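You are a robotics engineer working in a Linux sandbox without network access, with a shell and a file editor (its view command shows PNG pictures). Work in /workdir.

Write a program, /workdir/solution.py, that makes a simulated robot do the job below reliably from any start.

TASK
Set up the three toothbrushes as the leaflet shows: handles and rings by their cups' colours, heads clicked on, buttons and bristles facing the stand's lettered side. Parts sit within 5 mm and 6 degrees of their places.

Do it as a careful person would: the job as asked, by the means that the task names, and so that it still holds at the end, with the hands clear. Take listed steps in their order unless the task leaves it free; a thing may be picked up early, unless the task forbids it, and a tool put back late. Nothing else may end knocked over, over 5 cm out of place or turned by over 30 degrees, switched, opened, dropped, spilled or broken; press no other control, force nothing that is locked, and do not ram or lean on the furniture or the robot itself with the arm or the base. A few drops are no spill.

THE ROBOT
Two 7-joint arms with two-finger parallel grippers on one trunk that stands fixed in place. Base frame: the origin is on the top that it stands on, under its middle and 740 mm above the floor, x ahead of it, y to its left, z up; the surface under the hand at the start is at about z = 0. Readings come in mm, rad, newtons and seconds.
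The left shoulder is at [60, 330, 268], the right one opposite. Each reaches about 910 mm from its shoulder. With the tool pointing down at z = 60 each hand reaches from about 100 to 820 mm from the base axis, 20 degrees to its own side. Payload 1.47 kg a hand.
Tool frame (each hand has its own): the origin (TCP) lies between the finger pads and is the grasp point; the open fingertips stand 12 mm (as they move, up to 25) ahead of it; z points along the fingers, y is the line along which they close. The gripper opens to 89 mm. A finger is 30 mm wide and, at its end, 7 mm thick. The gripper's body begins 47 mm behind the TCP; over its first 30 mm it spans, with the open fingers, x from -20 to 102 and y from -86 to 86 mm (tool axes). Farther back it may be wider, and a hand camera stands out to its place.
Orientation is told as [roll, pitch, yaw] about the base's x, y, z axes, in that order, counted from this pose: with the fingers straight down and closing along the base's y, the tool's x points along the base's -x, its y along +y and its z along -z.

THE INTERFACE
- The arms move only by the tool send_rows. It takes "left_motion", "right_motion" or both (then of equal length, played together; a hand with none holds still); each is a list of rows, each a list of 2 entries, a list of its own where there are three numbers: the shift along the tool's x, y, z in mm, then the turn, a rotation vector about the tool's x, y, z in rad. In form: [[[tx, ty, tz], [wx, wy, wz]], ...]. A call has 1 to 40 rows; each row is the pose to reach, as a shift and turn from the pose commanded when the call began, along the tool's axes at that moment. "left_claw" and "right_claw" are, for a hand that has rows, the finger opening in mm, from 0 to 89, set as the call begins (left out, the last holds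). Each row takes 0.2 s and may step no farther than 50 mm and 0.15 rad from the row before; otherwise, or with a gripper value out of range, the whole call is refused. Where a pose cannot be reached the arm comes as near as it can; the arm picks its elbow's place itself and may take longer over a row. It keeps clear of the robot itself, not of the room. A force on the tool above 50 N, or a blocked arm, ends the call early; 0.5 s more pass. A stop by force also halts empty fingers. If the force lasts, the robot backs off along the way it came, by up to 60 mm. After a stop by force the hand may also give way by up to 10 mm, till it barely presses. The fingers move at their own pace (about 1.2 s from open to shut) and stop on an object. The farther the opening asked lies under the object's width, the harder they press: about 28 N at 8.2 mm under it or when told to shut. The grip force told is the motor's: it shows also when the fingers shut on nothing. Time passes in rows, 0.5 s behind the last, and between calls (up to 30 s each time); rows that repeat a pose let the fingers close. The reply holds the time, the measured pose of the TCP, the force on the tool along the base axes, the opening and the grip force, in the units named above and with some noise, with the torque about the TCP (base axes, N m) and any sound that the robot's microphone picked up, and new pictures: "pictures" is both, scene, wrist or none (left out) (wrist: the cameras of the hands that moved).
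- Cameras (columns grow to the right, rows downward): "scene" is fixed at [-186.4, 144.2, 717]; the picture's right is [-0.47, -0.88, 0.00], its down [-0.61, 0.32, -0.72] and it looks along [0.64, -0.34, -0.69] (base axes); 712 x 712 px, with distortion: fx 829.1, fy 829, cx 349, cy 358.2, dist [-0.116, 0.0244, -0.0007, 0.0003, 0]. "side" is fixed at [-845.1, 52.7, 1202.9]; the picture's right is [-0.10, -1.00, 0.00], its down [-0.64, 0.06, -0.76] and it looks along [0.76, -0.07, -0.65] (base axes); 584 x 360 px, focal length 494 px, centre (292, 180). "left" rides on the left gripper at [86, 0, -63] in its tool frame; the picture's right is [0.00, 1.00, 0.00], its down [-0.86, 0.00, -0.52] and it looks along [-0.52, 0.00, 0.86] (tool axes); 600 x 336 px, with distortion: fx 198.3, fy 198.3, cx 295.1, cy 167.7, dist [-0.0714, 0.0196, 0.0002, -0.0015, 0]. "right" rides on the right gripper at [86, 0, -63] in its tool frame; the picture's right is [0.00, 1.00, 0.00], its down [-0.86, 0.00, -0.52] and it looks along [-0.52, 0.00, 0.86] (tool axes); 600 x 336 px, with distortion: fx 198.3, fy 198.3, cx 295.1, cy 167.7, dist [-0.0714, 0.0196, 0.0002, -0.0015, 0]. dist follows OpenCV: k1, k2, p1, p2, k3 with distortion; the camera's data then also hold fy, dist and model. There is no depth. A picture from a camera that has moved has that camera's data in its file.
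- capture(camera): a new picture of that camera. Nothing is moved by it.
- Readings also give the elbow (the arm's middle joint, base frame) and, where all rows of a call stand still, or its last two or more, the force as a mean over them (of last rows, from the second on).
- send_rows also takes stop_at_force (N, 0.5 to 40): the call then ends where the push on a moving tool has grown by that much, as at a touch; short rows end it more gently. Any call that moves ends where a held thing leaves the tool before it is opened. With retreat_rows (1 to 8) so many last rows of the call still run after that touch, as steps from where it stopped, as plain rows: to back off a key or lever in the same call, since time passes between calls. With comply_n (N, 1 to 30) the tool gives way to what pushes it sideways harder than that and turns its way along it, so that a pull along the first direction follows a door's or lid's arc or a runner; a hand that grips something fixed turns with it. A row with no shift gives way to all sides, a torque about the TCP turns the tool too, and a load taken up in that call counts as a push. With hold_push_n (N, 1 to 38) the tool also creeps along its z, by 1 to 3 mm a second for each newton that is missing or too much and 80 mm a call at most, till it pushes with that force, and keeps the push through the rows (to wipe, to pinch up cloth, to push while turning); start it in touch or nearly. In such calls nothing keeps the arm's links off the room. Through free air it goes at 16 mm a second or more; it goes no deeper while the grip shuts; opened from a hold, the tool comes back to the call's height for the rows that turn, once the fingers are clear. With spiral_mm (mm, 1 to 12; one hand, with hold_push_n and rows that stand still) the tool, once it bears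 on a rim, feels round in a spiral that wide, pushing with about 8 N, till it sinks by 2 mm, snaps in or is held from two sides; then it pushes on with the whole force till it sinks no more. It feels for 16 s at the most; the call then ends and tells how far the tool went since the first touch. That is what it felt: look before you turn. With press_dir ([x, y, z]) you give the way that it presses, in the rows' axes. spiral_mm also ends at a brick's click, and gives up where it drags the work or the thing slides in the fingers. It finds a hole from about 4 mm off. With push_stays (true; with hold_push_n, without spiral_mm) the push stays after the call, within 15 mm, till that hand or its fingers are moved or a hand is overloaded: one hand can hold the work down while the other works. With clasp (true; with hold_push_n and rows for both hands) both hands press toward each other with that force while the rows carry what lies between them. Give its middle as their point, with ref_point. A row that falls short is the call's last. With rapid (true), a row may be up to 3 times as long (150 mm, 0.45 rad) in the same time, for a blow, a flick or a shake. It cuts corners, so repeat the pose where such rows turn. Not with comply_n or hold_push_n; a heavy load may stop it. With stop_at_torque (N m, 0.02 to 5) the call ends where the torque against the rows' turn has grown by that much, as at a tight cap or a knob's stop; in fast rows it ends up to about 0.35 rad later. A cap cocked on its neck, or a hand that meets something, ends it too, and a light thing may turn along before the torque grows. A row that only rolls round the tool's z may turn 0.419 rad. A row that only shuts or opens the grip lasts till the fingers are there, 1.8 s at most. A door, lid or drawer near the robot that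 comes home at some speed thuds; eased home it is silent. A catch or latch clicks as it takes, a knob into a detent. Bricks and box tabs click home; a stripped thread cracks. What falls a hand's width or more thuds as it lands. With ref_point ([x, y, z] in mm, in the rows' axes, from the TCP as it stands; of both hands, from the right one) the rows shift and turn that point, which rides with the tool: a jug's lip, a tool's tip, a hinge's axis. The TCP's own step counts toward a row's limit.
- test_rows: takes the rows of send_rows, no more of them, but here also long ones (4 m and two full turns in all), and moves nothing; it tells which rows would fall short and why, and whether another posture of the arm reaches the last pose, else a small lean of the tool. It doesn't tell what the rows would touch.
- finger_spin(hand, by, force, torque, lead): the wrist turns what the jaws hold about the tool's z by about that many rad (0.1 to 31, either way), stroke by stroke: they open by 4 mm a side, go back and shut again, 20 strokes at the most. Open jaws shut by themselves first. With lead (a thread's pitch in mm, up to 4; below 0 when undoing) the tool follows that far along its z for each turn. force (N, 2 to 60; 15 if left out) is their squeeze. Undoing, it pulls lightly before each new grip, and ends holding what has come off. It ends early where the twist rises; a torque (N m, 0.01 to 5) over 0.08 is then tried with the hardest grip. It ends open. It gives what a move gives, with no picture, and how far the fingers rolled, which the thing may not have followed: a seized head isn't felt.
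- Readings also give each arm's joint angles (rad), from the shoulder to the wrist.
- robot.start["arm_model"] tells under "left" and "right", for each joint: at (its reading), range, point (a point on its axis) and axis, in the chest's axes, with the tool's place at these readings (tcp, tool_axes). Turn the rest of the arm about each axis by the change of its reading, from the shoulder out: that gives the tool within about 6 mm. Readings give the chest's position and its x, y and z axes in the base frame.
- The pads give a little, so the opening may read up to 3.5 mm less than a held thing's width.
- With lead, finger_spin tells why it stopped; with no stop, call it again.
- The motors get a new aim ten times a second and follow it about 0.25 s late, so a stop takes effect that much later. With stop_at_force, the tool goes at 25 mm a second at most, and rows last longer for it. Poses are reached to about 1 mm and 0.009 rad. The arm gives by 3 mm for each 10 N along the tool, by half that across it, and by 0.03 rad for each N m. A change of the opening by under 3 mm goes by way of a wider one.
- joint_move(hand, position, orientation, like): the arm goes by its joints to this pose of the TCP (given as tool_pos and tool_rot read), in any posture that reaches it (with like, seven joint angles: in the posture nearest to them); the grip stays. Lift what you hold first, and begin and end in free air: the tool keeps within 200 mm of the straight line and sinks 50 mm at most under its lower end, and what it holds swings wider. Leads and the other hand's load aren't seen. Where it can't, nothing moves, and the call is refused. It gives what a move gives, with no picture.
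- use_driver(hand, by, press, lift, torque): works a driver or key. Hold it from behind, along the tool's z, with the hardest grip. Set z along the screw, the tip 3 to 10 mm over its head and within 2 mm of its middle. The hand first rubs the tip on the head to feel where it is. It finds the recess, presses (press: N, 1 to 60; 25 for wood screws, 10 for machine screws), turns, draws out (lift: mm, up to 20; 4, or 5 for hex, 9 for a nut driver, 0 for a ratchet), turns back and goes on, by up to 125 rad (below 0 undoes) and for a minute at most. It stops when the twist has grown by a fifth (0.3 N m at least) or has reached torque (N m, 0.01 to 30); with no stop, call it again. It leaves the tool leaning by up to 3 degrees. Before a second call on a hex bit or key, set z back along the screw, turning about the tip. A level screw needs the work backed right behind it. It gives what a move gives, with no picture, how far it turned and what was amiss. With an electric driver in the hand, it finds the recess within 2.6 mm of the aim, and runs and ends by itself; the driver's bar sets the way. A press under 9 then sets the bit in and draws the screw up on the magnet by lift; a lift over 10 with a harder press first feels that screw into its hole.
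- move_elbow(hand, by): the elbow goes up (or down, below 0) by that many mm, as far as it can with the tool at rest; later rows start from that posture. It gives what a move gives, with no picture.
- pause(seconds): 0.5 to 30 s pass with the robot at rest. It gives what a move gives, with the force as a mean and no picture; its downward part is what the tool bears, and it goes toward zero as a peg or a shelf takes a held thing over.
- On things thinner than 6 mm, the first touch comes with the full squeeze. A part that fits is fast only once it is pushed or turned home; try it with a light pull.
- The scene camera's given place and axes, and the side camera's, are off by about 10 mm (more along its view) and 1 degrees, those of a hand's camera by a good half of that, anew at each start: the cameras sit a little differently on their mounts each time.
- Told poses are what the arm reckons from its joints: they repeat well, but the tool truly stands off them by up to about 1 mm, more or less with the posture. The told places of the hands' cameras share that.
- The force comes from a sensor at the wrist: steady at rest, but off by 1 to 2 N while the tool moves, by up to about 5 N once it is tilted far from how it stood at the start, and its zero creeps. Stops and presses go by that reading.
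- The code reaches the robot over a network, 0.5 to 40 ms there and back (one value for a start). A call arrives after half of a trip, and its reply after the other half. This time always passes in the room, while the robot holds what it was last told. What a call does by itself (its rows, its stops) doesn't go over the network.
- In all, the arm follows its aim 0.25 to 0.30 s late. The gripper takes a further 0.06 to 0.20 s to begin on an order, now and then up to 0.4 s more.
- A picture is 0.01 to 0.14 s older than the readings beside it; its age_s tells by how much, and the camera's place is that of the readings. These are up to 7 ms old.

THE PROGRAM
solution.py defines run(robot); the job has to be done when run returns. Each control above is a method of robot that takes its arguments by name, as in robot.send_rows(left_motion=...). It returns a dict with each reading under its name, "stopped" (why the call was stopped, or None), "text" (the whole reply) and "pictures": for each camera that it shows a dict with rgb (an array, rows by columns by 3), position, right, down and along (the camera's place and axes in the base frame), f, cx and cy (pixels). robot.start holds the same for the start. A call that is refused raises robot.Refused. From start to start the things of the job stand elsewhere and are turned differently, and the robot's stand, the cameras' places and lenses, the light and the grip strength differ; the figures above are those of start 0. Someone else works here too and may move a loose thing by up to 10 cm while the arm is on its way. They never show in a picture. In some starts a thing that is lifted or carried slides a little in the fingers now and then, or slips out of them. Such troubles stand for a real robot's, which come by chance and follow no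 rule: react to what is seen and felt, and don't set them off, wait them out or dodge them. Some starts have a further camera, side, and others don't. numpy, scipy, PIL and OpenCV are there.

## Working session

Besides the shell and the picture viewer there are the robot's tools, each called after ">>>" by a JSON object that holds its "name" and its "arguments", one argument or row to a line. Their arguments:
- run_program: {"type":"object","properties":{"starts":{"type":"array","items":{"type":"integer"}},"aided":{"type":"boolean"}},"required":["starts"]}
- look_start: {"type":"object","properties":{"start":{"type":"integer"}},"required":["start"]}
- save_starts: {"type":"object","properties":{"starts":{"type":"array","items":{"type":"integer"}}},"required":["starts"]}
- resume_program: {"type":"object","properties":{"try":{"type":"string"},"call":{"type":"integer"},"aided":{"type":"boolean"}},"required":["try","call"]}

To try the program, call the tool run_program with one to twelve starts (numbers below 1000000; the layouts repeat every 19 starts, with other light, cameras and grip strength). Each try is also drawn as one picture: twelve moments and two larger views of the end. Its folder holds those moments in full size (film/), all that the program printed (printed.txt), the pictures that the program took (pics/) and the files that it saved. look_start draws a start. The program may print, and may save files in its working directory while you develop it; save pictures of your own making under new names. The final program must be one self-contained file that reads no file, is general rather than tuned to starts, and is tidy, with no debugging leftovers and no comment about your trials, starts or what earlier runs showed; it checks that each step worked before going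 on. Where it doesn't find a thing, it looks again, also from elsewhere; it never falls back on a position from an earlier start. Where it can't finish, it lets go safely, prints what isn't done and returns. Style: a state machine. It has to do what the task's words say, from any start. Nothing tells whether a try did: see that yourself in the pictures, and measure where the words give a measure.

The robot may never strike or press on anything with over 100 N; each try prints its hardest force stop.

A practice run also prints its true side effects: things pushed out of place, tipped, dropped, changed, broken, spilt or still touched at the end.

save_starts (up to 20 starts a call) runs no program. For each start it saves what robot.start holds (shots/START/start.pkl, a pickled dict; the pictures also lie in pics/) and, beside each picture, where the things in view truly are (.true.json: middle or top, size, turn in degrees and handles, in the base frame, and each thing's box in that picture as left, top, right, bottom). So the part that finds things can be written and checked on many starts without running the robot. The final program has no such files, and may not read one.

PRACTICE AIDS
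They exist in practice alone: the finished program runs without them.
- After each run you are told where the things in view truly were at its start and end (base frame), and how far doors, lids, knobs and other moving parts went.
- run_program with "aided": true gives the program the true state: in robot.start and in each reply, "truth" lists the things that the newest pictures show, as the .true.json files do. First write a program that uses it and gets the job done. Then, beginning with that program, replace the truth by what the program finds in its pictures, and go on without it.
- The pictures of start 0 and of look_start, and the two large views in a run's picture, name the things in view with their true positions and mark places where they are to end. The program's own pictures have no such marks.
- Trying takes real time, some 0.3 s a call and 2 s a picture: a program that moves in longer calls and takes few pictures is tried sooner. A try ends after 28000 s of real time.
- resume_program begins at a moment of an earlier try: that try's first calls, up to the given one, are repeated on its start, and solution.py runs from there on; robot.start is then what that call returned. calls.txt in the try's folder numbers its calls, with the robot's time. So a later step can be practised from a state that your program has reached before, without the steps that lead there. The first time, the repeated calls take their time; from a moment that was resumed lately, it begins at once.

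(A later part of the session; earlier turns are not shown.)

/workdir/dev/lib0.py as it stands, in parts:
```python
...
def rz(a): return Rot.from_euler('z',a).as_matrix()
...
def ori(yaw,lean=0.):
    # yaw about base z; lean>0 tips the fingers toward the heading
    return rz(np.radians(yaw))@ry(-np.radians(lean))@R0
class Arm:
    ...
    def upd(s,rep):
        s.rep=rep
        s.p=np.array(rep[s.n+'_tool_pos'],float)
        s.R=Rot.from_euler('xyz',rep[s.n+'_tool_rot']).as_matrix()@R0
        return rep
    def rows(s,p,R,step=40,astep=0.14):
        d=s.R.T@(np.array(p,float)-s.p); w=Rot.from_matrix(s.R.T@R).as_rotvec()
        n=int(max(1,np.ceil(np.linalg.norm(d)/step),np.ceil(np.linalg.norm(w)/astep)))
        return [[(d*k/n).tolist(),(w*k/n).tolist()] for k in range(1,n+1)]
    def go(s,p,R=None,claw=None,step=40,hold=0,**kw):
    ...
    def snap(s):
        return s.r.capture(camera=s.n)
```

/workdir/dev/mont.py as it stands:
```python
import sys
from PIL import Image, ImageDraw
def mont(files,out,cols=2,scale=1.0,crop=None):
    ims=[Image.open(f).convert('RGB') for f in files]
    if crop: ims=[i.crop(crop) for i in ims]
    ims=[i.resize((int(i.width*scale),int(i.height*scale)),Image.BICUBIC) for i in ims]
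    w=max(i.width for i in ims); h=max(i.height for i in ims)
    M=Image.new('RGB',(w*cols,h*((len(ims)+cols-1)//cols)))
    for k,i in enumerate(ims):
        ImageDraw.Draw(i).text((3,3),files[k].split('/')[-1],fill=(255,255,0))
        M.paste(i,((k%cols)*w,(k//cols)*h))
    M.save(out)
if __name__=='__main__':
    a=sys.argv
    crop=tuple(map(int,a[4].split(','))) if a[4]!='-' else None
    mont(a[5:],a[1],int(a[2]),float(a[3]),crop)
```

View /tmp/a.png

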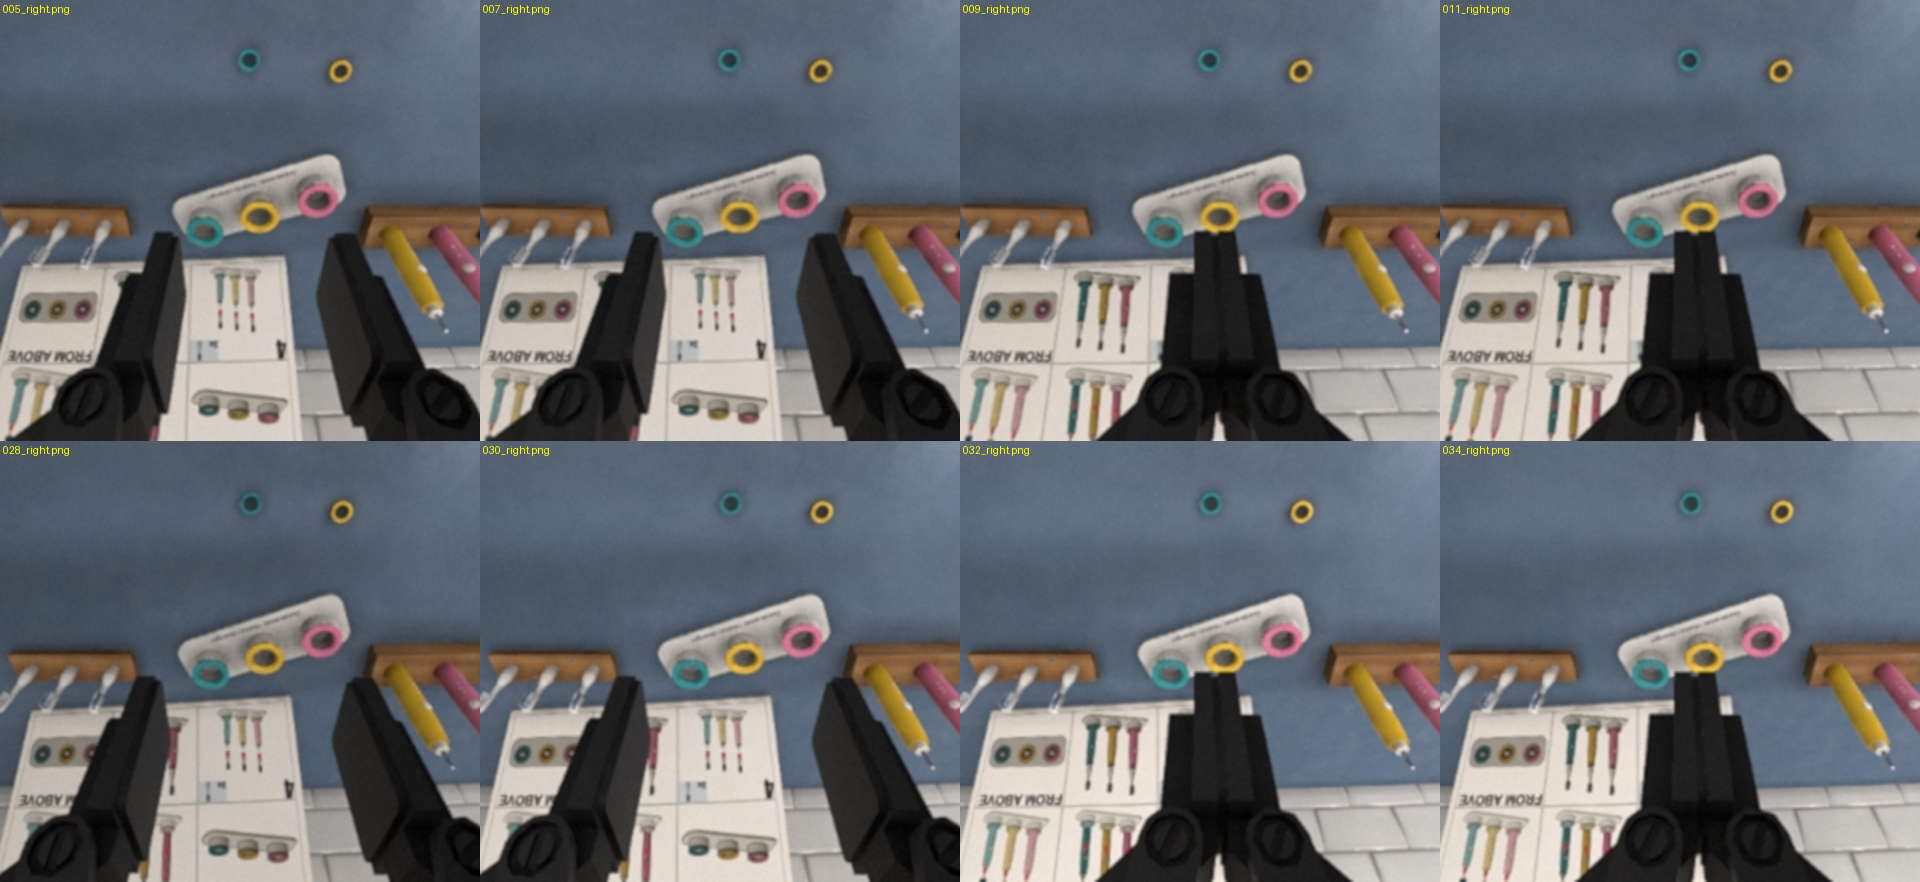

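View /tmp/b.png

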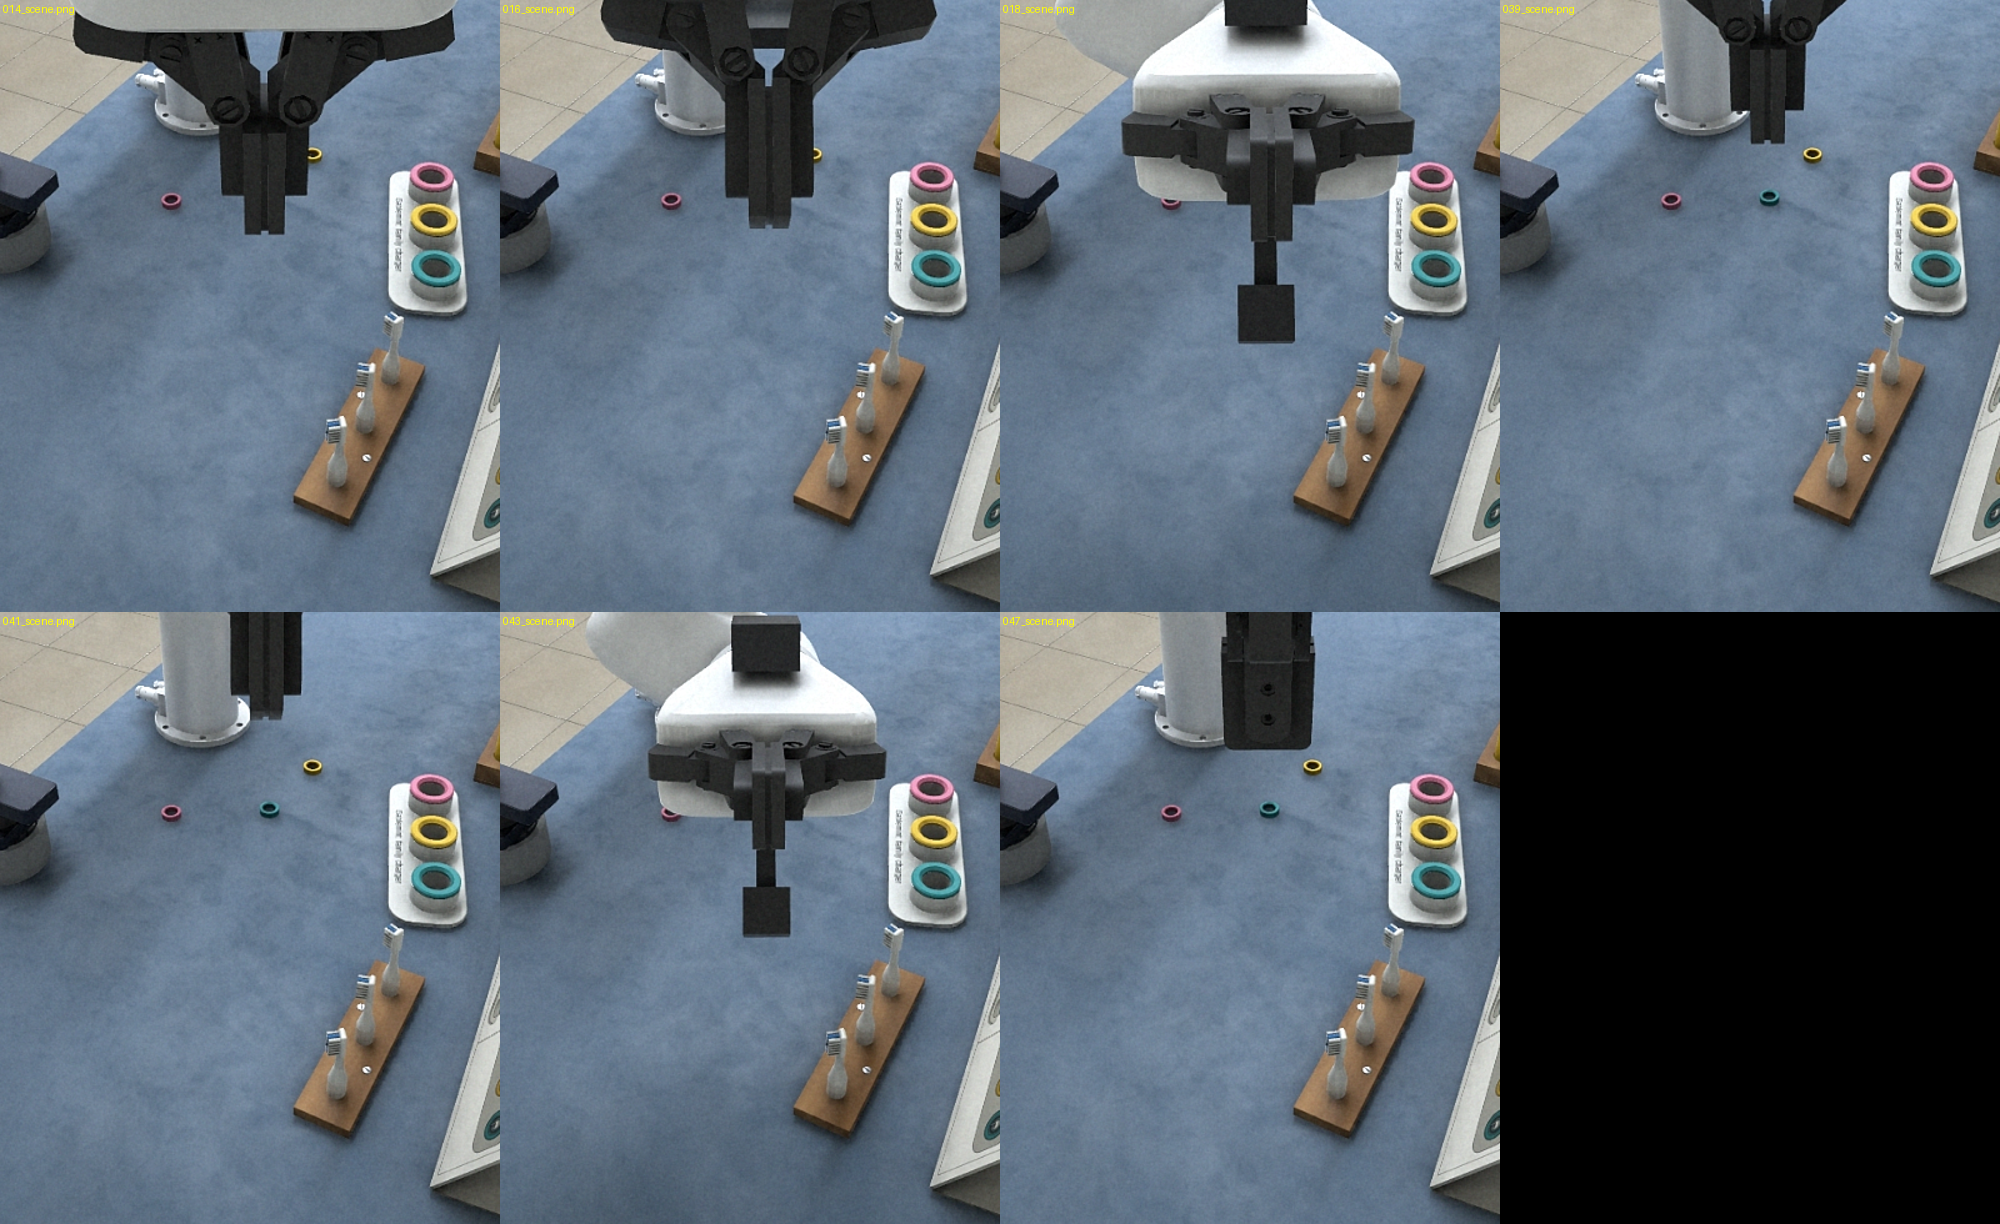

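```bash
cd /workdir; cat dev/lib0.py > solution.py; cat >> solution.py <<'EOF'
def run(robot):
    A=Arm(robot,'left'); B=Arm(robot,'right')
    cam=robot.start['pictures']['scene']
    show=cam['position']+cam['along']*260
    hd=np.degrees(np.arctan2(cam['along'][1],cam['along'][0]))
    A.go([300,600,330])
    t=robot.test_rows(right_motion=B.rows([225,198,300],ori(0))); print({k:v for k,v in t.items() if k!='truth'})
    print(B.go([225,198,300],ori(0))['text'])
    B.go([380,0,300]); B.go([380,-400,300]);B.go([100,-700,300],ori(-60))
    A.go([400,450,300])
    R=ori(0)
    A.go([300,198,300],R); A.go([225,198,70],R,claw=45,hold=2); A.snap(); A.go([225,198,24.5],R,hold=1); A.snap()
    A.go([225,198,24.5],R,claw=0,hold=7); A.snap()
    A.go([300,198,300],R); A.snap()
    A.go(show+[0,0,10],ori(hd-180,0)); robot.capture(camera='scene')
    A.go(show+[0,0,10],ori(hd-180,49)); robot.capture(camera='scene')
    A.go(show+[0,0,0],ori(hd-180,110)); robot.capture(camera='scene')
    A.go(show+[0,0,20],ori(hd-180,0))
    A.go([300,198,300],R);A.go([225,198,70],R);A.go([225,198,25],R); A.go([225,198,25],R,claw=45,hold=4); A.go([300,198,300],R)
    # handle
    R=ori(-25)
    A.go([445,395,300],R); A.go([445,395,210],R,claw=55,hold=2); A.snap(); A.go([445,395,140],R,hold=1); A.snap()
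    A.go([445,395,140],R,claw=0,hold=7); A.snap()
    A.go([445,395,200],R,step=10); A.snap(); A.go([400,300,330],R)
    A.go([400,-100,400],R)
    show=cam['position']+cam['along']*330
    A.go(show+[0,0,50],ori(hd-180,0)); robot.capture(camera='scene')
    A.go(show+[0,0,50]+30*cam['along']*[1,1,0],ori(hd-180,40)); robot.capture(camera='scene')
    A.go(show,ori(hd-180,110)); robot.capture(camera='scene')
    A.go(show+[0,0,20],ori(hd-180,0))
    A.go(show+[0,0,50],ori(hd-90,0)); robot.capture(camera='scene')
EOF
```

```text
(no output)
```

>>> {"name": "run_program", "arguments": {
  "starts": [16],
  "aided": true
}}

```text
start 16: the program ran to its end; ended at 67 s after 48 calls; force stops 1, the hardest at 50 N; side effects: none; picture: runs/005_start16/film.png
truly, at the start (base frame, mm): charging stand middle [408.0, 214.0, 17.0], turned -70.0 degrees; pink toothbrush handle middle [445.0, 465.0, 88.0], turned -60.0 degrees; pink ring middle [128.0, 142.0, 4.0], turned 76.0 degrees; yellow toothbrush handle middle [445.0, 395.0, 88.0], turned -115.0 degrees; yellow ring middle [235.0, 296.0, 4.0], turned -92.0 degrees; teal toothbrush handle middle [445.0, 535.0, 88.0], turned -80.0 degrees; teal ring middle [225.0, 198.0, 4.0], turned -17.0 degrees; brush head middle [443.0, 6.0, 52.0], turned -110.0 degrees; brush head middle [443.0, -55.0, 52.0], turned -75.0 degrees; brush head middle [444.0, -116.0, 52.0], turned -55.0 degrees; leaflet middle [623.0, 58.0, 133.0], turned -86.0 degrees
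truly, at the end (base frame, mm): charging stand middle [408.0, 214.0, 17.0], turned -70.0 degrees; pink toothbrush handle middle [445.0, 465.0, 88.0], turned -60.0 degrees; pink ring middle [128.0, 142.0, 4.0], turned 76.0 degrees; yellow toothbrush handle middle [453.0, 85.0, 12.0], turned -54.0 degrees; yellow ring middle [235.0, 296.0, 4.0], turned -92.0 degrees; teal toothbrush handle middle [445.0, 535.0, 88.0], turned -80.0 degrees; teal ring middle [225.0, 198.0, 4.0], turned -17.0 degrees; brush head middle [443.0, 6.0, 52.0], turned -110.0 degrees; brush head middle [443.0, -55.0, 52.0], turned -75.0 degrees; brush head middle [444.0, -116.0, 52.0], turned -55.0 degrees
 None
left go [300 198 300] -> [299.  197.4 300.4] 0.28 F [0.3, 0.1, 0.0] gap 88.9 0.0 None
left go [225 198  70] -> [239.2 197.6 113.5] 0.24 F [-0.1, 0.0, -0.3] gap 45.6 0.1 None
left go [225.  198.   24.5] -> [239.3 197.4 113.8] 0.35 F [0.1, 0.0, -0.2] gap 45.6 0.1 None
left go [225.  198.   24.5] -> [239.3 197.3 113.8] 0.35 F [0.0, 0.0, -0.1] gap 0.0 22.6 None
left go [300 198 300] -> [300.  198.4 300.8] 0.47 F [0.1, 0.2, 0.1] gap 0.0 21.7 None
left go [ 478.  -307.5  480.5] -> [ 415.7 -134.4  418.4] 21.26 F [0.1, 0.1, 0.0] gap 0.0 22.4 None
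left go [ 478.  -307.5  480.5] -> [ 478.3 -307.   479.7] 0.45 F [0.9, 0.2, -0.6] gap 0.0 22.7 None
left go [ 478.  -307.5  470.5] -> [ 478.4 -308.3  470.3] 0.16 F [0.6, -0.5, -0.7] gap 0.0 22.7 None
left go [ 478.  -307.5  490.5] -> [ 478.  -307.3  481.7] 40.8 F [0.2, 0.1, -0.4] gap 0.0 22.2 None
left go [300 198 300] -> [299.7 198.2 300.2] 0.48 F [0.3, 0.4, -0.3] gap 0.0 22.9 None
left go [225 198  70] -> [240.1 198.9 114.2] 0.13 F [0.2, -0.1, -0.3] gap 0.0 23.1 None
left go [225 198  25] -> [240.1 198.9 114.2] 0.13 F [0.2, 0.2, -0.2] gap 0.0 22.3 None
left go [225 198  25] -> [240.1 198.9 114.1] 0.13 F [0.3, 0.0, -0.1] gap 44.8 0.0 None
left go [300 198 300] -> [299.2 197.5 301. ] 0.17 F [0.2, 0.4, -0.4] gap 44.8 0.0 None
left go [445 395 300] -> [444.2 395.6 300.2] 0.32 F [-0.4, 0.0, -0.3] gap 44.8 0.0 None
left go [445 395 210] -> [445.4 395.1 210. ] 0.42 F [-0.3, 0.1, 0.2] gap 54.7 0.0 None
left go [445 395 140] -> [444.8 395.3 139.8] 0.32 F [0.0, 0.1, -0.1] gap 54.7 0.0 None
left go [445 395 140] -> [445.2 395.2 139.6] 0.21 F [-0.1, 0.0, 0.1] gap 23.9 28.0 None
left go [445 395 200] -> [445.  394.9 200.3] 0.21 F [0.2, 0.0, -1.2] gap 23.9 28.1 None
left go [400 300 330] -> [399.8 299.4 330. ] 0.25 F [0.1, 0.1, -1.1] gap 23.9 28.2 None
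left go [ 400 -100  400] -> [ 397.1 -100.   400.2] 0.5 F [0.3, 0.1, -0.5] gap 0.0 23.0 stopped in row 11 (left hand): the held thing left the tool; the commanded pose is now the measured one
left go [ 453.4 -260.2  475.1] -> [ 405.1 -122.1  410.3] 31.97 F [0.1, 0.1, 0.0] gap 0.0 22.6 None
left go [ 442.8 -240.   475.1] -> [ 442.  -240.1  475.3] 0.21 F [0.3, 0.0, -0.7] gap 0.0 22.4 None
left go [ 453.4 -260.2  425.1] -> [ 453.3 -259.8  423.8] 0.4 F [1.0, -0.3, -1.1] gap 0.0 22.6 None
left go [ 453.4 -260.2  445.1] -> [ 452.8 -259.7  439.6] 24.93 F [0.8, -0.1, -0.2] gap 0.0 22.7 None
left go [ 453.4 -260.2  475.1] -> [ 452.1 -259.   440.1] 92.02 F [0.6, 0.4, -0.2] gap 0.0 22.4 None
```

```bash
cd /workdir; P=$(ls -d runs/* | tail -1)/pics; head -c 2500 $P/../printed.txt; python3 dev/mont.py /tmp/a.png 4 1.6 150,60,450,336 $(ls $P/*_left.png | tail -8); python3 dev/mont.py /tmp/b.png 4 1.25 150,170,550,660 $(ls $P/*_scene.png | tail -7)
```

```text
left go [300 600 330] -> [300.8 599.4 329.4] 0.0 F [0.2, 0.1, 0.3] gap 88.9 0.1 None
{'stopped': None, 'text': 'right hand would fall short: row 6 (row 6: the arm would meet the other arm; short by 11.0 mm and 0.0 rad; no clear posture reaches the last pose from here; it does with the tool turned by [0.0, 0.262, 0.0] rad about the base axes)', 'right hand would fall short': 'row 6 (row 6: the arm would meet the other arm; short by 11.0 mm and 0.0 rad; no clear posture reaches the last pose from here; it does with the tool turned by [0.0, 0.262, 0.0] rad about the base axes)', 'pictures': {}}
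right go [225 198 300] -> [232.9 191.6 299.3] 0.13 F [-0.1, -0.1, 0.2] gap 88.9 0.0 None
time: 4.3
left_tool_pos: [300.6, 599.6, 329.5]
left_tool_rot: [0.0, 0.0, 0.0]
left_ft_force: [0.1, 0.1, -0.1]
left_torque: [-0.01, 0.01, 0.01]
left_finger_gap: 88.9
left_grip_force: 0.0
left_joint angles: [-1.26, -0.428, 0.335, 2.14, 0.138, 1.41, 2.164]
left_elbow: [53.0, 251.9, 555.2]
right_tool_pos: [232.9, 191.6, 299.3]
right_tool_rot: [-0.002, 0.0, 0.001]
right_ft_force: [-0.1, -0.1, 0.2]
right_torque: [0.02, 0.0, 0.0]
right_finger_gap: 88.9
right_grip_force: 0.0
right_joint angles: [1.014, 0.257, 0.279, 1.525, -0.072, 1.372, -1.843]
right_elbow: [113.0, -217.8, 538.9]
right hand out of reach, approached as far as the arm can: row 6 (row 6: the arm would meet the other arm; short by 11.0 mm and 0.0 rad)
right joints allow a turn about the tool's z of: [0.0, -0.698]
chest position: [0.1, -0.1, 268.2]
chest axes: [[1.0, 0.0, 0.0], [0.0, 1.0, 0.0], [0.0, 0.0, 1.0]]
right go [380   0 300] -> [380.1  -1.1 301. ] 0.23 F [0.2, 0.0, 0.0] gap 88.9 0.0 None
right go [ 380 -400  300] -> [ 378.7 -399.6  300. ] 0.11 F [0.1, 0.1, 0.1] gap 88.9 0.1 None
right go [ 100 -700  300] -> [ 213.7 -576.6  301.3] 24.48 F [1.2, 2.1, -0.3] gap 88.9 0.0 stopped in row 9 (right hand): the force on the tool passed its limit at 50 N (the readings are from after the stop); the commanded pose is now the measured one
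left go [400 450 300] -> [399.1 450.7 300.1] 0.0 F [-0.2, 0.2, -0.4] gap 88.9 0.1 None
left go [300 198 300] -> [299.  197.4 300.4] 0.28 F [0.3, 0.1, 0.0] gap 88.9 0.0 None
left go [225 198  70] -> [239.2 197.6 113.5] 0.24 F [-0.1, 0.0, -0.3] gap 45.6 0.1 None
left go [225.  198.   24.5] -> [239.3 197.4 113.8] 0.35 F [0.1, 0.0, -0.2] gap 45.6 0.1 None
left go [225.  198.   24.5] -> [239.3 197.3 113.8] 0.35 F [0.0, 0.0, -0.1] gap 0.0 22.6 None
left go [300 198 300] -> [300.  198.4 300.8] 0.47 F [0.
```

```bash
cd /workdir; P=runs/005_start16/pics; python3 dev/mont.py /tmp/a.png 4 1.6 150,60,450,336 $(ls $P/*_left.png | tail -4); python3 dev/mont.py /tmp/b.png 2 1 - $(ls $P/*_scene.png | tail -1) runs/005_start16/film/02*.png; python3 - <<'EOF'
from PIL import Image
a=Image.open('/tmp/a.png'); b=Image.open('/tmp/b.png')
M=Image.new('RGB',(max(a.width,b.width),a.height+b.height)); M.paste(a,(0,0)); M.paste(b,(0,a.height)); M.save('/tmp/a.png')
EOF
```

```text
(no output)
```

View /tmp/a.png

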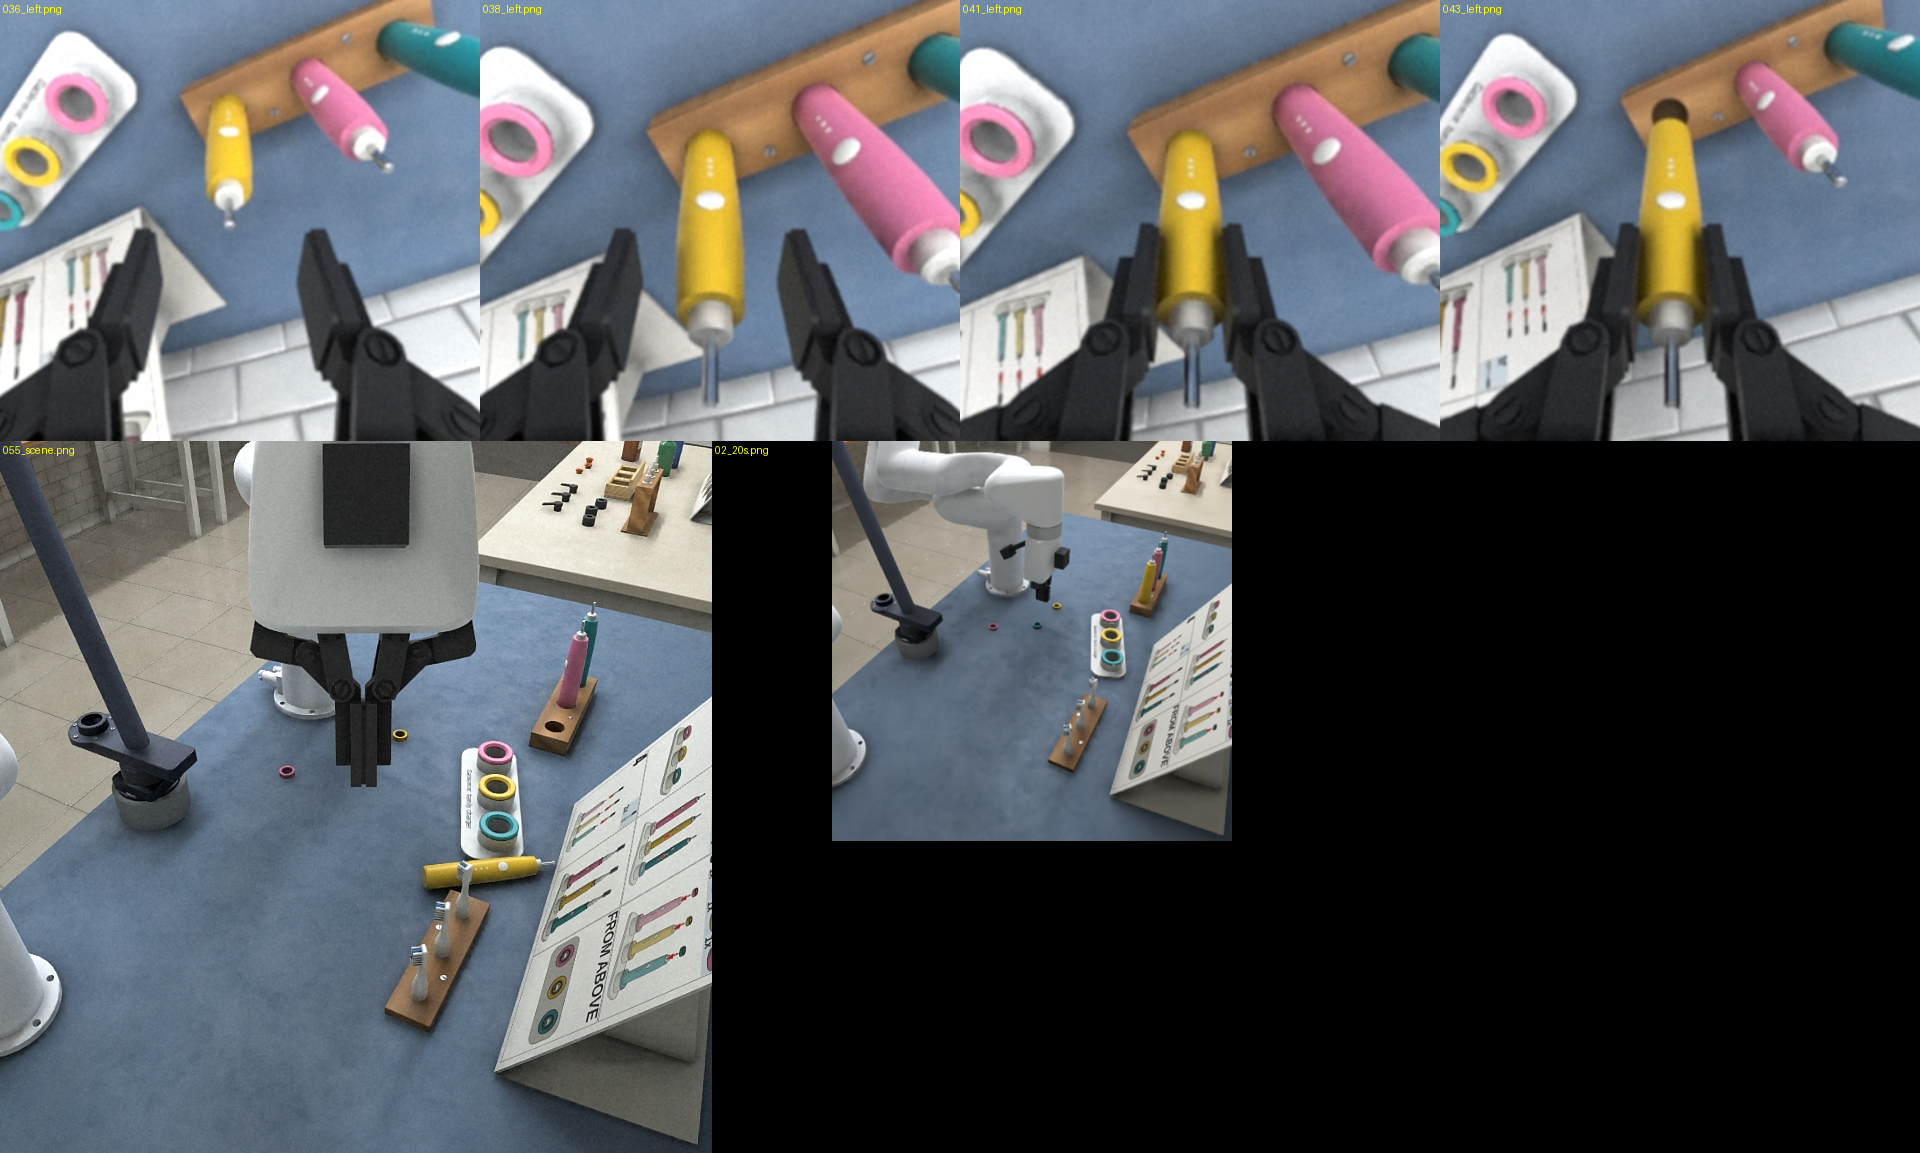

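```bash
cd /workdir; cat > dev/geo.py <<'EOF'
import numpy as np, cv2, pickle, json, glob
def load(i): return pickle.load(open(f'/workdir/shots/{i}/start.pkl','rb'))
def truth(i):
    T={}
    for f in glob.glob(f'/workdir/shots/{i}/pics/*.true.json'):
        for t in json.load(open(f))['things']: T[(t['name'],tuple(t['centre']))]=t
    return list(T.values())
def frame(i):
    "base <- table: R,t  (table frame = base of layout 1)"
    H={t['name'].split()[0]:np.array(t['centre']) for t in truth(i) if 'handle' in t['name']}
    d=H['teal']-H['yellow']; a=np.radians(round((np.degrees(np.arctan2(d[1],d[0]))-90)/45)*45)
    R=np.array([[np.cos(a),-np.sin(a),0],[np.sin(a),np.cos(a),0],[0,0,1]])
    return R,H['pink']*[1,1,0]-R@[445,165,0]
def proj(c,P):
    M=np.array([c['right'],c['down'],c['along']]); q=(np.atleast_2d(P)-c['position'])@M.T
    K=np.array([[c['f'],0,c['cx']],[0,c.get('fy',c['f']),c['cy']],[0,0,1]])
    uv=cv2.projectPoints(q,np.zeros(3),np.zeros(3),K,np.array(c.get('dist',np.zeros(5)),float))[0][:,0]
    return uv,q[:,2]
EOF
python3 - <<'EOF'
import sys; sys.path.insert(0,'dev')
from geo import *
from PIL import Image
for i in range(19):
    R,t=frame(i); print(i,'robot in table frame',np.round(R.T@-t),np.round(np.degrees(np.arctan2(R[0,1],R[0,0]))), 'side cam', np.round(R.T@(load(i)['pictures']['side']['position']-t)))
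out=[]
for i,cn in ((5,'side'),(16,'side'),(1,'side'),(6,'scene')):
    s=load(i); c=s['pictures'][cn]; R,t=frame(i); im=cv2.resize(c['rgb'],None,fx=1.6,fy=1.6) if cn=='side' else cv2.resize(c['rgb'],None,fx=1.3,fy=1.3)[:576]
    k=1.6 if cn=='side' else 1.3
    im=np.ascontiguousarray(im)
    def line(a,b,col):
        P=np.linspace(a,b,60)@R.T+t; uv,z=proj(c,P)
        for u,zz in zip(uv,z):
            if zz>0 and abs(u).max()<3000: cv2.circle(im,(int(u[0]*k),int(u[1]*k)),1,col,-1)
    line([760,-950,0],[760,800,0],(255,0,0)); line([-200,-950,0],[760,-950,0],(255,0,0))
    line([760,-950,700],[760,800,700],(0,255,0)); line([600,-950,700],[600,800,700],(0,0,255))
    out.append(cv2.copyMakeBorder(im,0,0,0,940-im.shape[1],cv2.BORDER_CONSTANT))
Image.fromarray(np.vstack([np.hstack(out[:2]),np.hstack(out[2:])])).save('/tmp/a.png')
EOF
```

```text
0 robot in table frame [200. 300.   0.] -45.0 side cam [-361.  935. 1203.]
1 robot in table frame [0. 0. 0.] -0.0 side cam [ 57.   3. 976.]
2 robot in table frame [200. 300.   0.] -45.0 side cam [-109. -801. 1075.]
3 robot in table frame [0. 0. 0.] -0.0 side cam [-74.  -2. 980.]
4 robot in table frame [   0. -300.    0.] -0.0 side cam [-23. 563. 683.]
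5 robot in table frame [251. 150.   0.] -45.0 side cam [ 604. -777.  608.]
6 robot in table frame [250. 200.   0.] -45.0 side cam [-20. 505. 712.]
7 robot in table frame [200. 300.   0.] -45.0 side cam [ 422. -745.  661.]
8 robot in table frame [  50. -250.    0.] -0.0 side cam [ 332.  871. 1525.]
9 robot in table frame [251. 300.   0.] -45.0 side cam [ 624. -649.  677.]
10 robot in table frame [250. 200.   0.] -45.0 side cam [ 499. -788. 1118.]
11 robot in table frame [200. 300.   0.] -45.0 side cam [249. 678. 628.]
12 robot in table frame [250. 350.   0.] -45.0 side cam [ 481.  581. 1127.]
13 robot in table frame [251. 300.   0.] -45.0 side cam [123. 184. 981.]
14 robot in table frame [   0. -200.    0.] -0.0 side cam [-93. 797. 942.]
15 robot in table frame [   0. -300.    0.] -0.0 side cam [-32. 734. 960.]
16 robot in table frame [   0. -300.    0.] -0.0 side cam [-156.  605.  641.]
17 robot in table frame [250. 200.   0.] -45.0 side cam [ 27. 482. 834.]
18 robot in table frame [0. 0. 0.] -0.0 side cam [ -54.  -41. 1060.]
```

View /tmp/a.png

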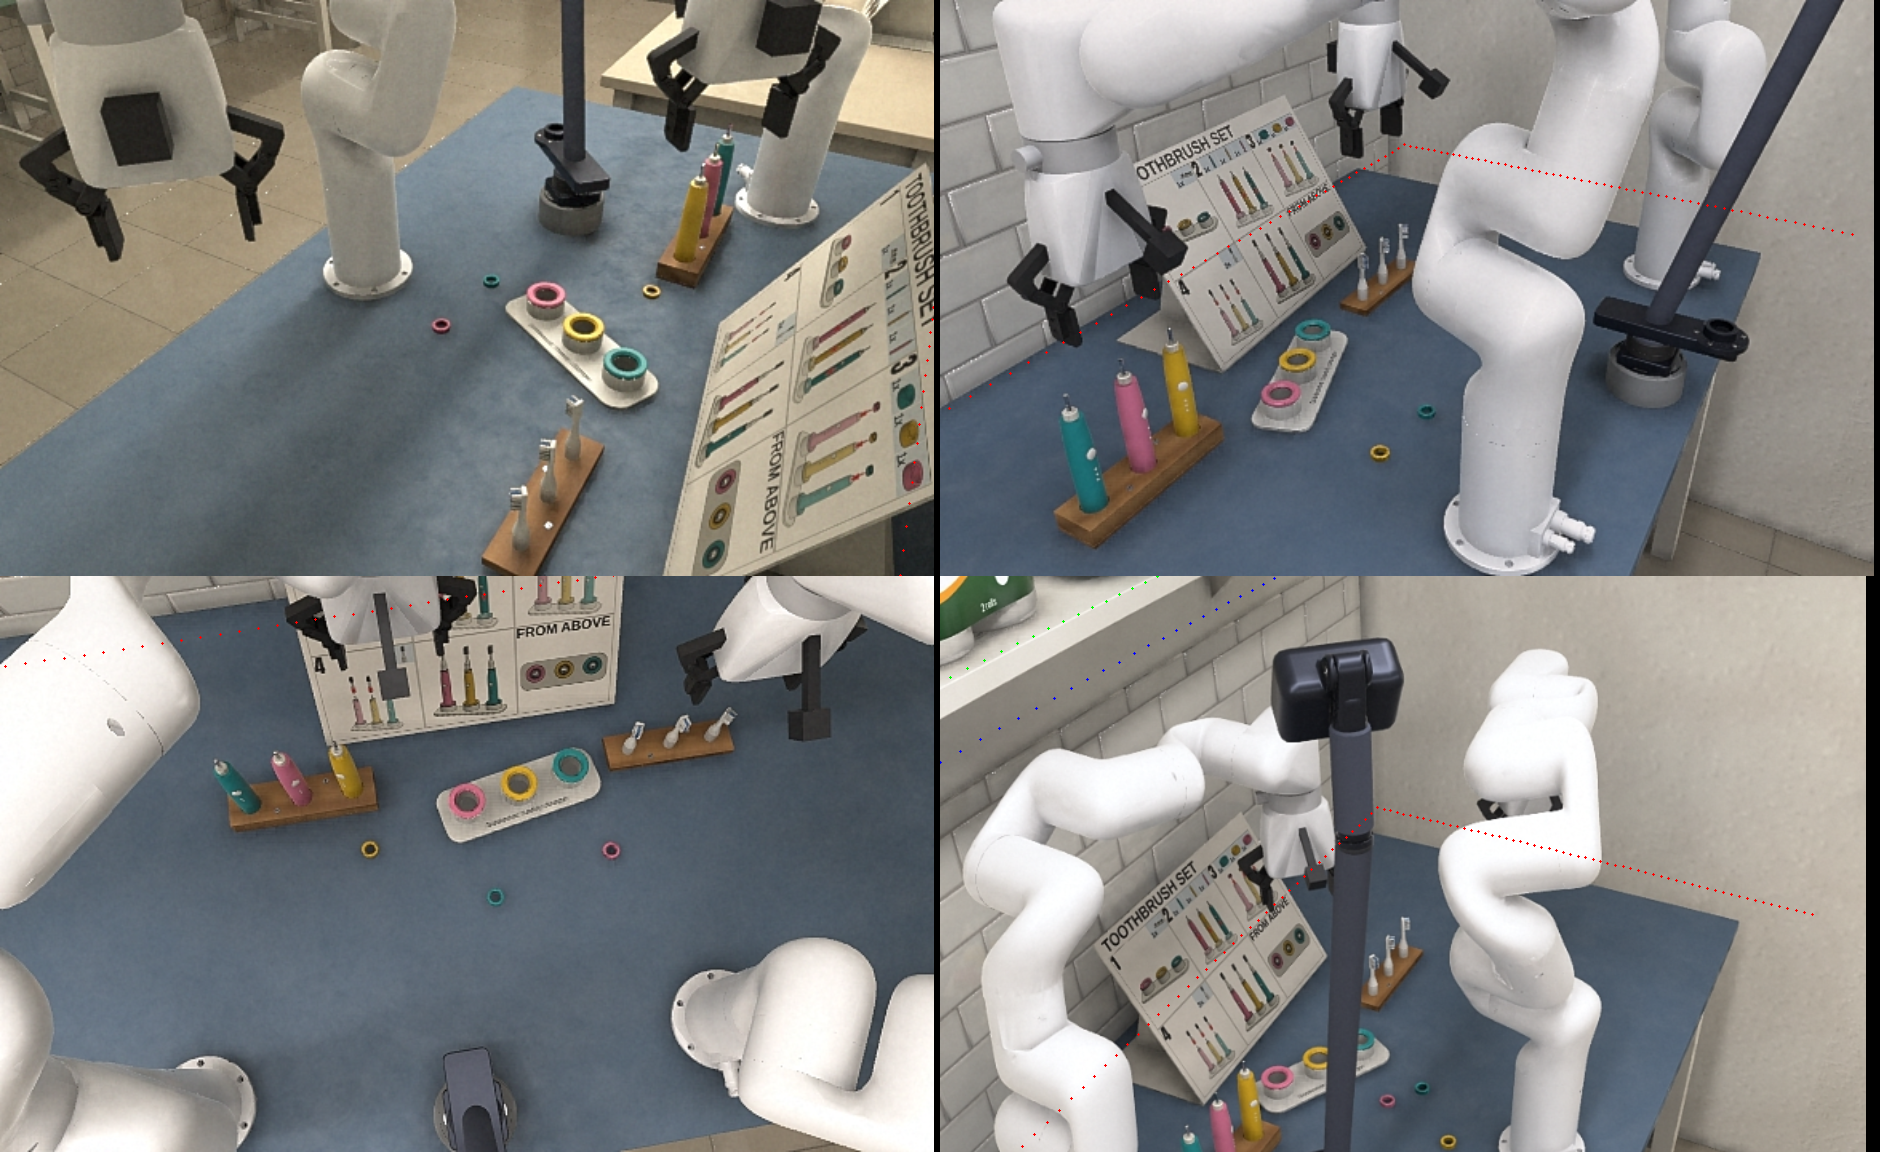

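```bash
cd /workdir; cat >> dev/geo.py <<'EOF'
def pic(path):
    c=json.load(open(path+'.json'))
    for k in ('position','right','down','along'): c[k]=np.array(c[k],float)
    c['rgb']=cv2.imread(path+'.png')[:,:,::-1].copy(); return c
def ortho(c,centre,yaw,z,w,h,s):
    a=np.radians(yaw); ex=np.array([np.cos(a),np.sin(a),0]); ey=np.array([-np.sin(a),np.cos(a),0])
    X,Y=np.meshgrid(np.arange(-w,w,1/s),-np.arange(-h,h,1/s))
    P=np.array([centre[0],centre[1],z])+X[...,None]*ex+Y[...,None]*ey
    uv,_=proj(c,P.reshape(-1,3)); uv=uv.reshape(*X.shape,2).astype(np.float32)
    im=cv2.remap(c['rgb'],uv[...,0],uv[...,1],cv2.INTER_CUBIC)
    return im
def grid(im,w,h,s,step=10):
    im=im.copy()
    for x in np.arange(-(w//step)*step,w,step):
        for y in np.arange(-(h//step)*step,h,step): cv2.circle(im,(int((x+w)*s),int((h-y)*s)),2 if x==0 or y==0 else 1,(255,0,0),-1)
    return im
EOF
python3 - <<'EOF'
import sys; sys.path.insert(0,'dev')
from geo import *
from PIL import Image
c=pic('runs/002_start0/pics/008_left')
Image.fromarray(np.vstack([grid(ortho(c,[430,-117],-99,z,130,50,5),130,50,5) for z in (34,8)])).save('/tmp/a.png')
EOF
```

```text
(no output)
```

View /tmp/a.png

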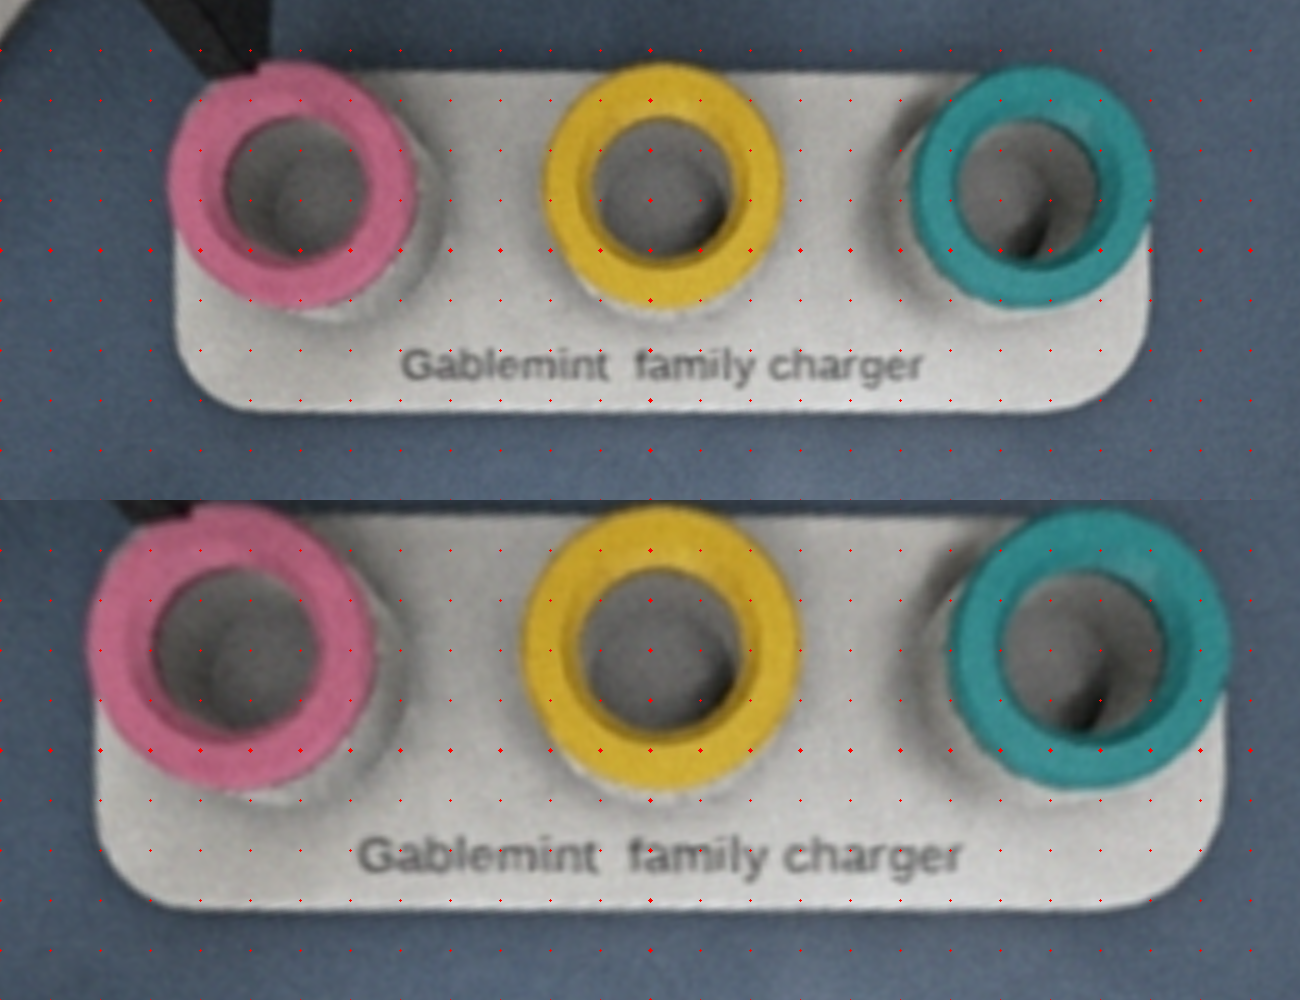

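```bash
cd /workdir; cat >> dev/lib0.py <<'EOF'
def tr(robot,name,cam='scene'):
    t=[x for x in robot.capture(camera=cam)['truth'] if name in x['name']]
    for x in t: print('   TRUE',x['name'],x['centre'],x['yaw'],x['tilt'],x['foot_top_z'])
    return t
def extra(rep):
    print('     ',[l for l in rep['text'].split('\n') if not l.startswith(('left_','right_','chest','time'))])
def turn(A,d):
    n=int(np.ceil(abs(d)/20)); 
    if n: A.upd(A.r.send_rows(**{A.n+'_motion':[[[0,0,0],[0,0,-np.radians(d)*k/n]] for k in range(1,n+1)]}))
EOF
cat dev/lib0.py > solution.py; cat >> solution.py <<'EOF'
def run(robot):
    L=Arm(robot,'left'); A=Arm(robot,'right')
    T={t['name']:t for t in robot.start['truth']}
    st=T['charging stand']; cup=lambda k: np.array(st['centre'][:2])+(rz(np.radians(st['yaw']))@[75*k,6,0])[:2]
    Rs=ori(st['yaw']+90)
    for col,k in (('yellow',0),('pink',-1)):
        h=T[col+' toothbrush handle']; x,y=h['centre'][:2]; R=ori(h['yaw']+90)
        L.go([*L.p[:2],330]); L.go([x,y,330],R,claw=50); L.go([x,y,210],R); L.snap(); L.go([x,y,135],R); L.go([x,y,135],R,hold=1)
        L.go([x,y,135],R,claw=0,hold=6); L.snap(); L.go([x,y,180],R,step=15)
        c=cup(k); L.go([*c,180],Rs); L.go([*c,170],Rs,hold=1); L.snap()
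        extra(L.go([*c,125],Rs,step=3,stop_at_force=4)); L.snap()
        L.go(L.p,claw=50,hold=4); L.go([*c,230],Rs); L.snap(); tr(robot,col,'left')
    L.go([330,130,330],ori(0))
    for col,k in (('yellow',0),('pink',-1)):
        x,y=T[col+' ring']['centre'][:2]; R=ori(0) if col=='yellow' else ori(60)
        A.go([*A.p[:2],280]); A.go([x,y,280],R,claw=42); A.go([x,y,60],R); A.snap(); A.go([x,y,28],R);
        extra(A.go([x,y,15],R,step=2,stop_at_force=3)); A.go([x,y,25],R,hold=1)
        A.go([x,y,25],R,claw=0,hold=6); A.snap(); A.go([x,y,230],R)
        c=cup(k); A.go([*c,230],Rs); A.go([*c,205],Rs,hold=1); A.snap()
        extra(A.go([*c,160],Rs,step=3,stop_at_force=3)); A.snap()
        A.go(A.p,claw=42,hold=4); A.go([*c,230],Rs); A.snap(); tr(robot,col,'right')
    heads=[t for t in robot.start['truth'] if t['name']=='brush head']
    for h,k in zip(heads,(0,)):
        x,y=h['centre'][:2]; R=ori(h['yaw']+90)
        A.go([*A.p[:2],290]); A.go([x,y,290],R,claw=35); A.go([x,y,130],R); A.snap(); A.go([x,y,63],R); A.go([x,y,63],R,hold=1)
        A.go([x,y,63],R,claw=0,hold=6); A.snap(); A.go([x,y,100],R,step=15); A.go([x,y,260],R)
        c=cup(k); A.go([*c,260],Rs); A.go([*c,232],Rs,hold=1); A.snap()
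        for z in range(226,190,-2):
            r=A.go([*c,z],Rs,hold=1); extra(r)
            if abs(r['right_ft_force'][2])>30: break
        A.snap()
        A.go(A.p,claw=35,hold=4); A.go([*c,290],Rs); A.snap(); tr(robot,'','right')
EOF
```

```text
(no output)
```

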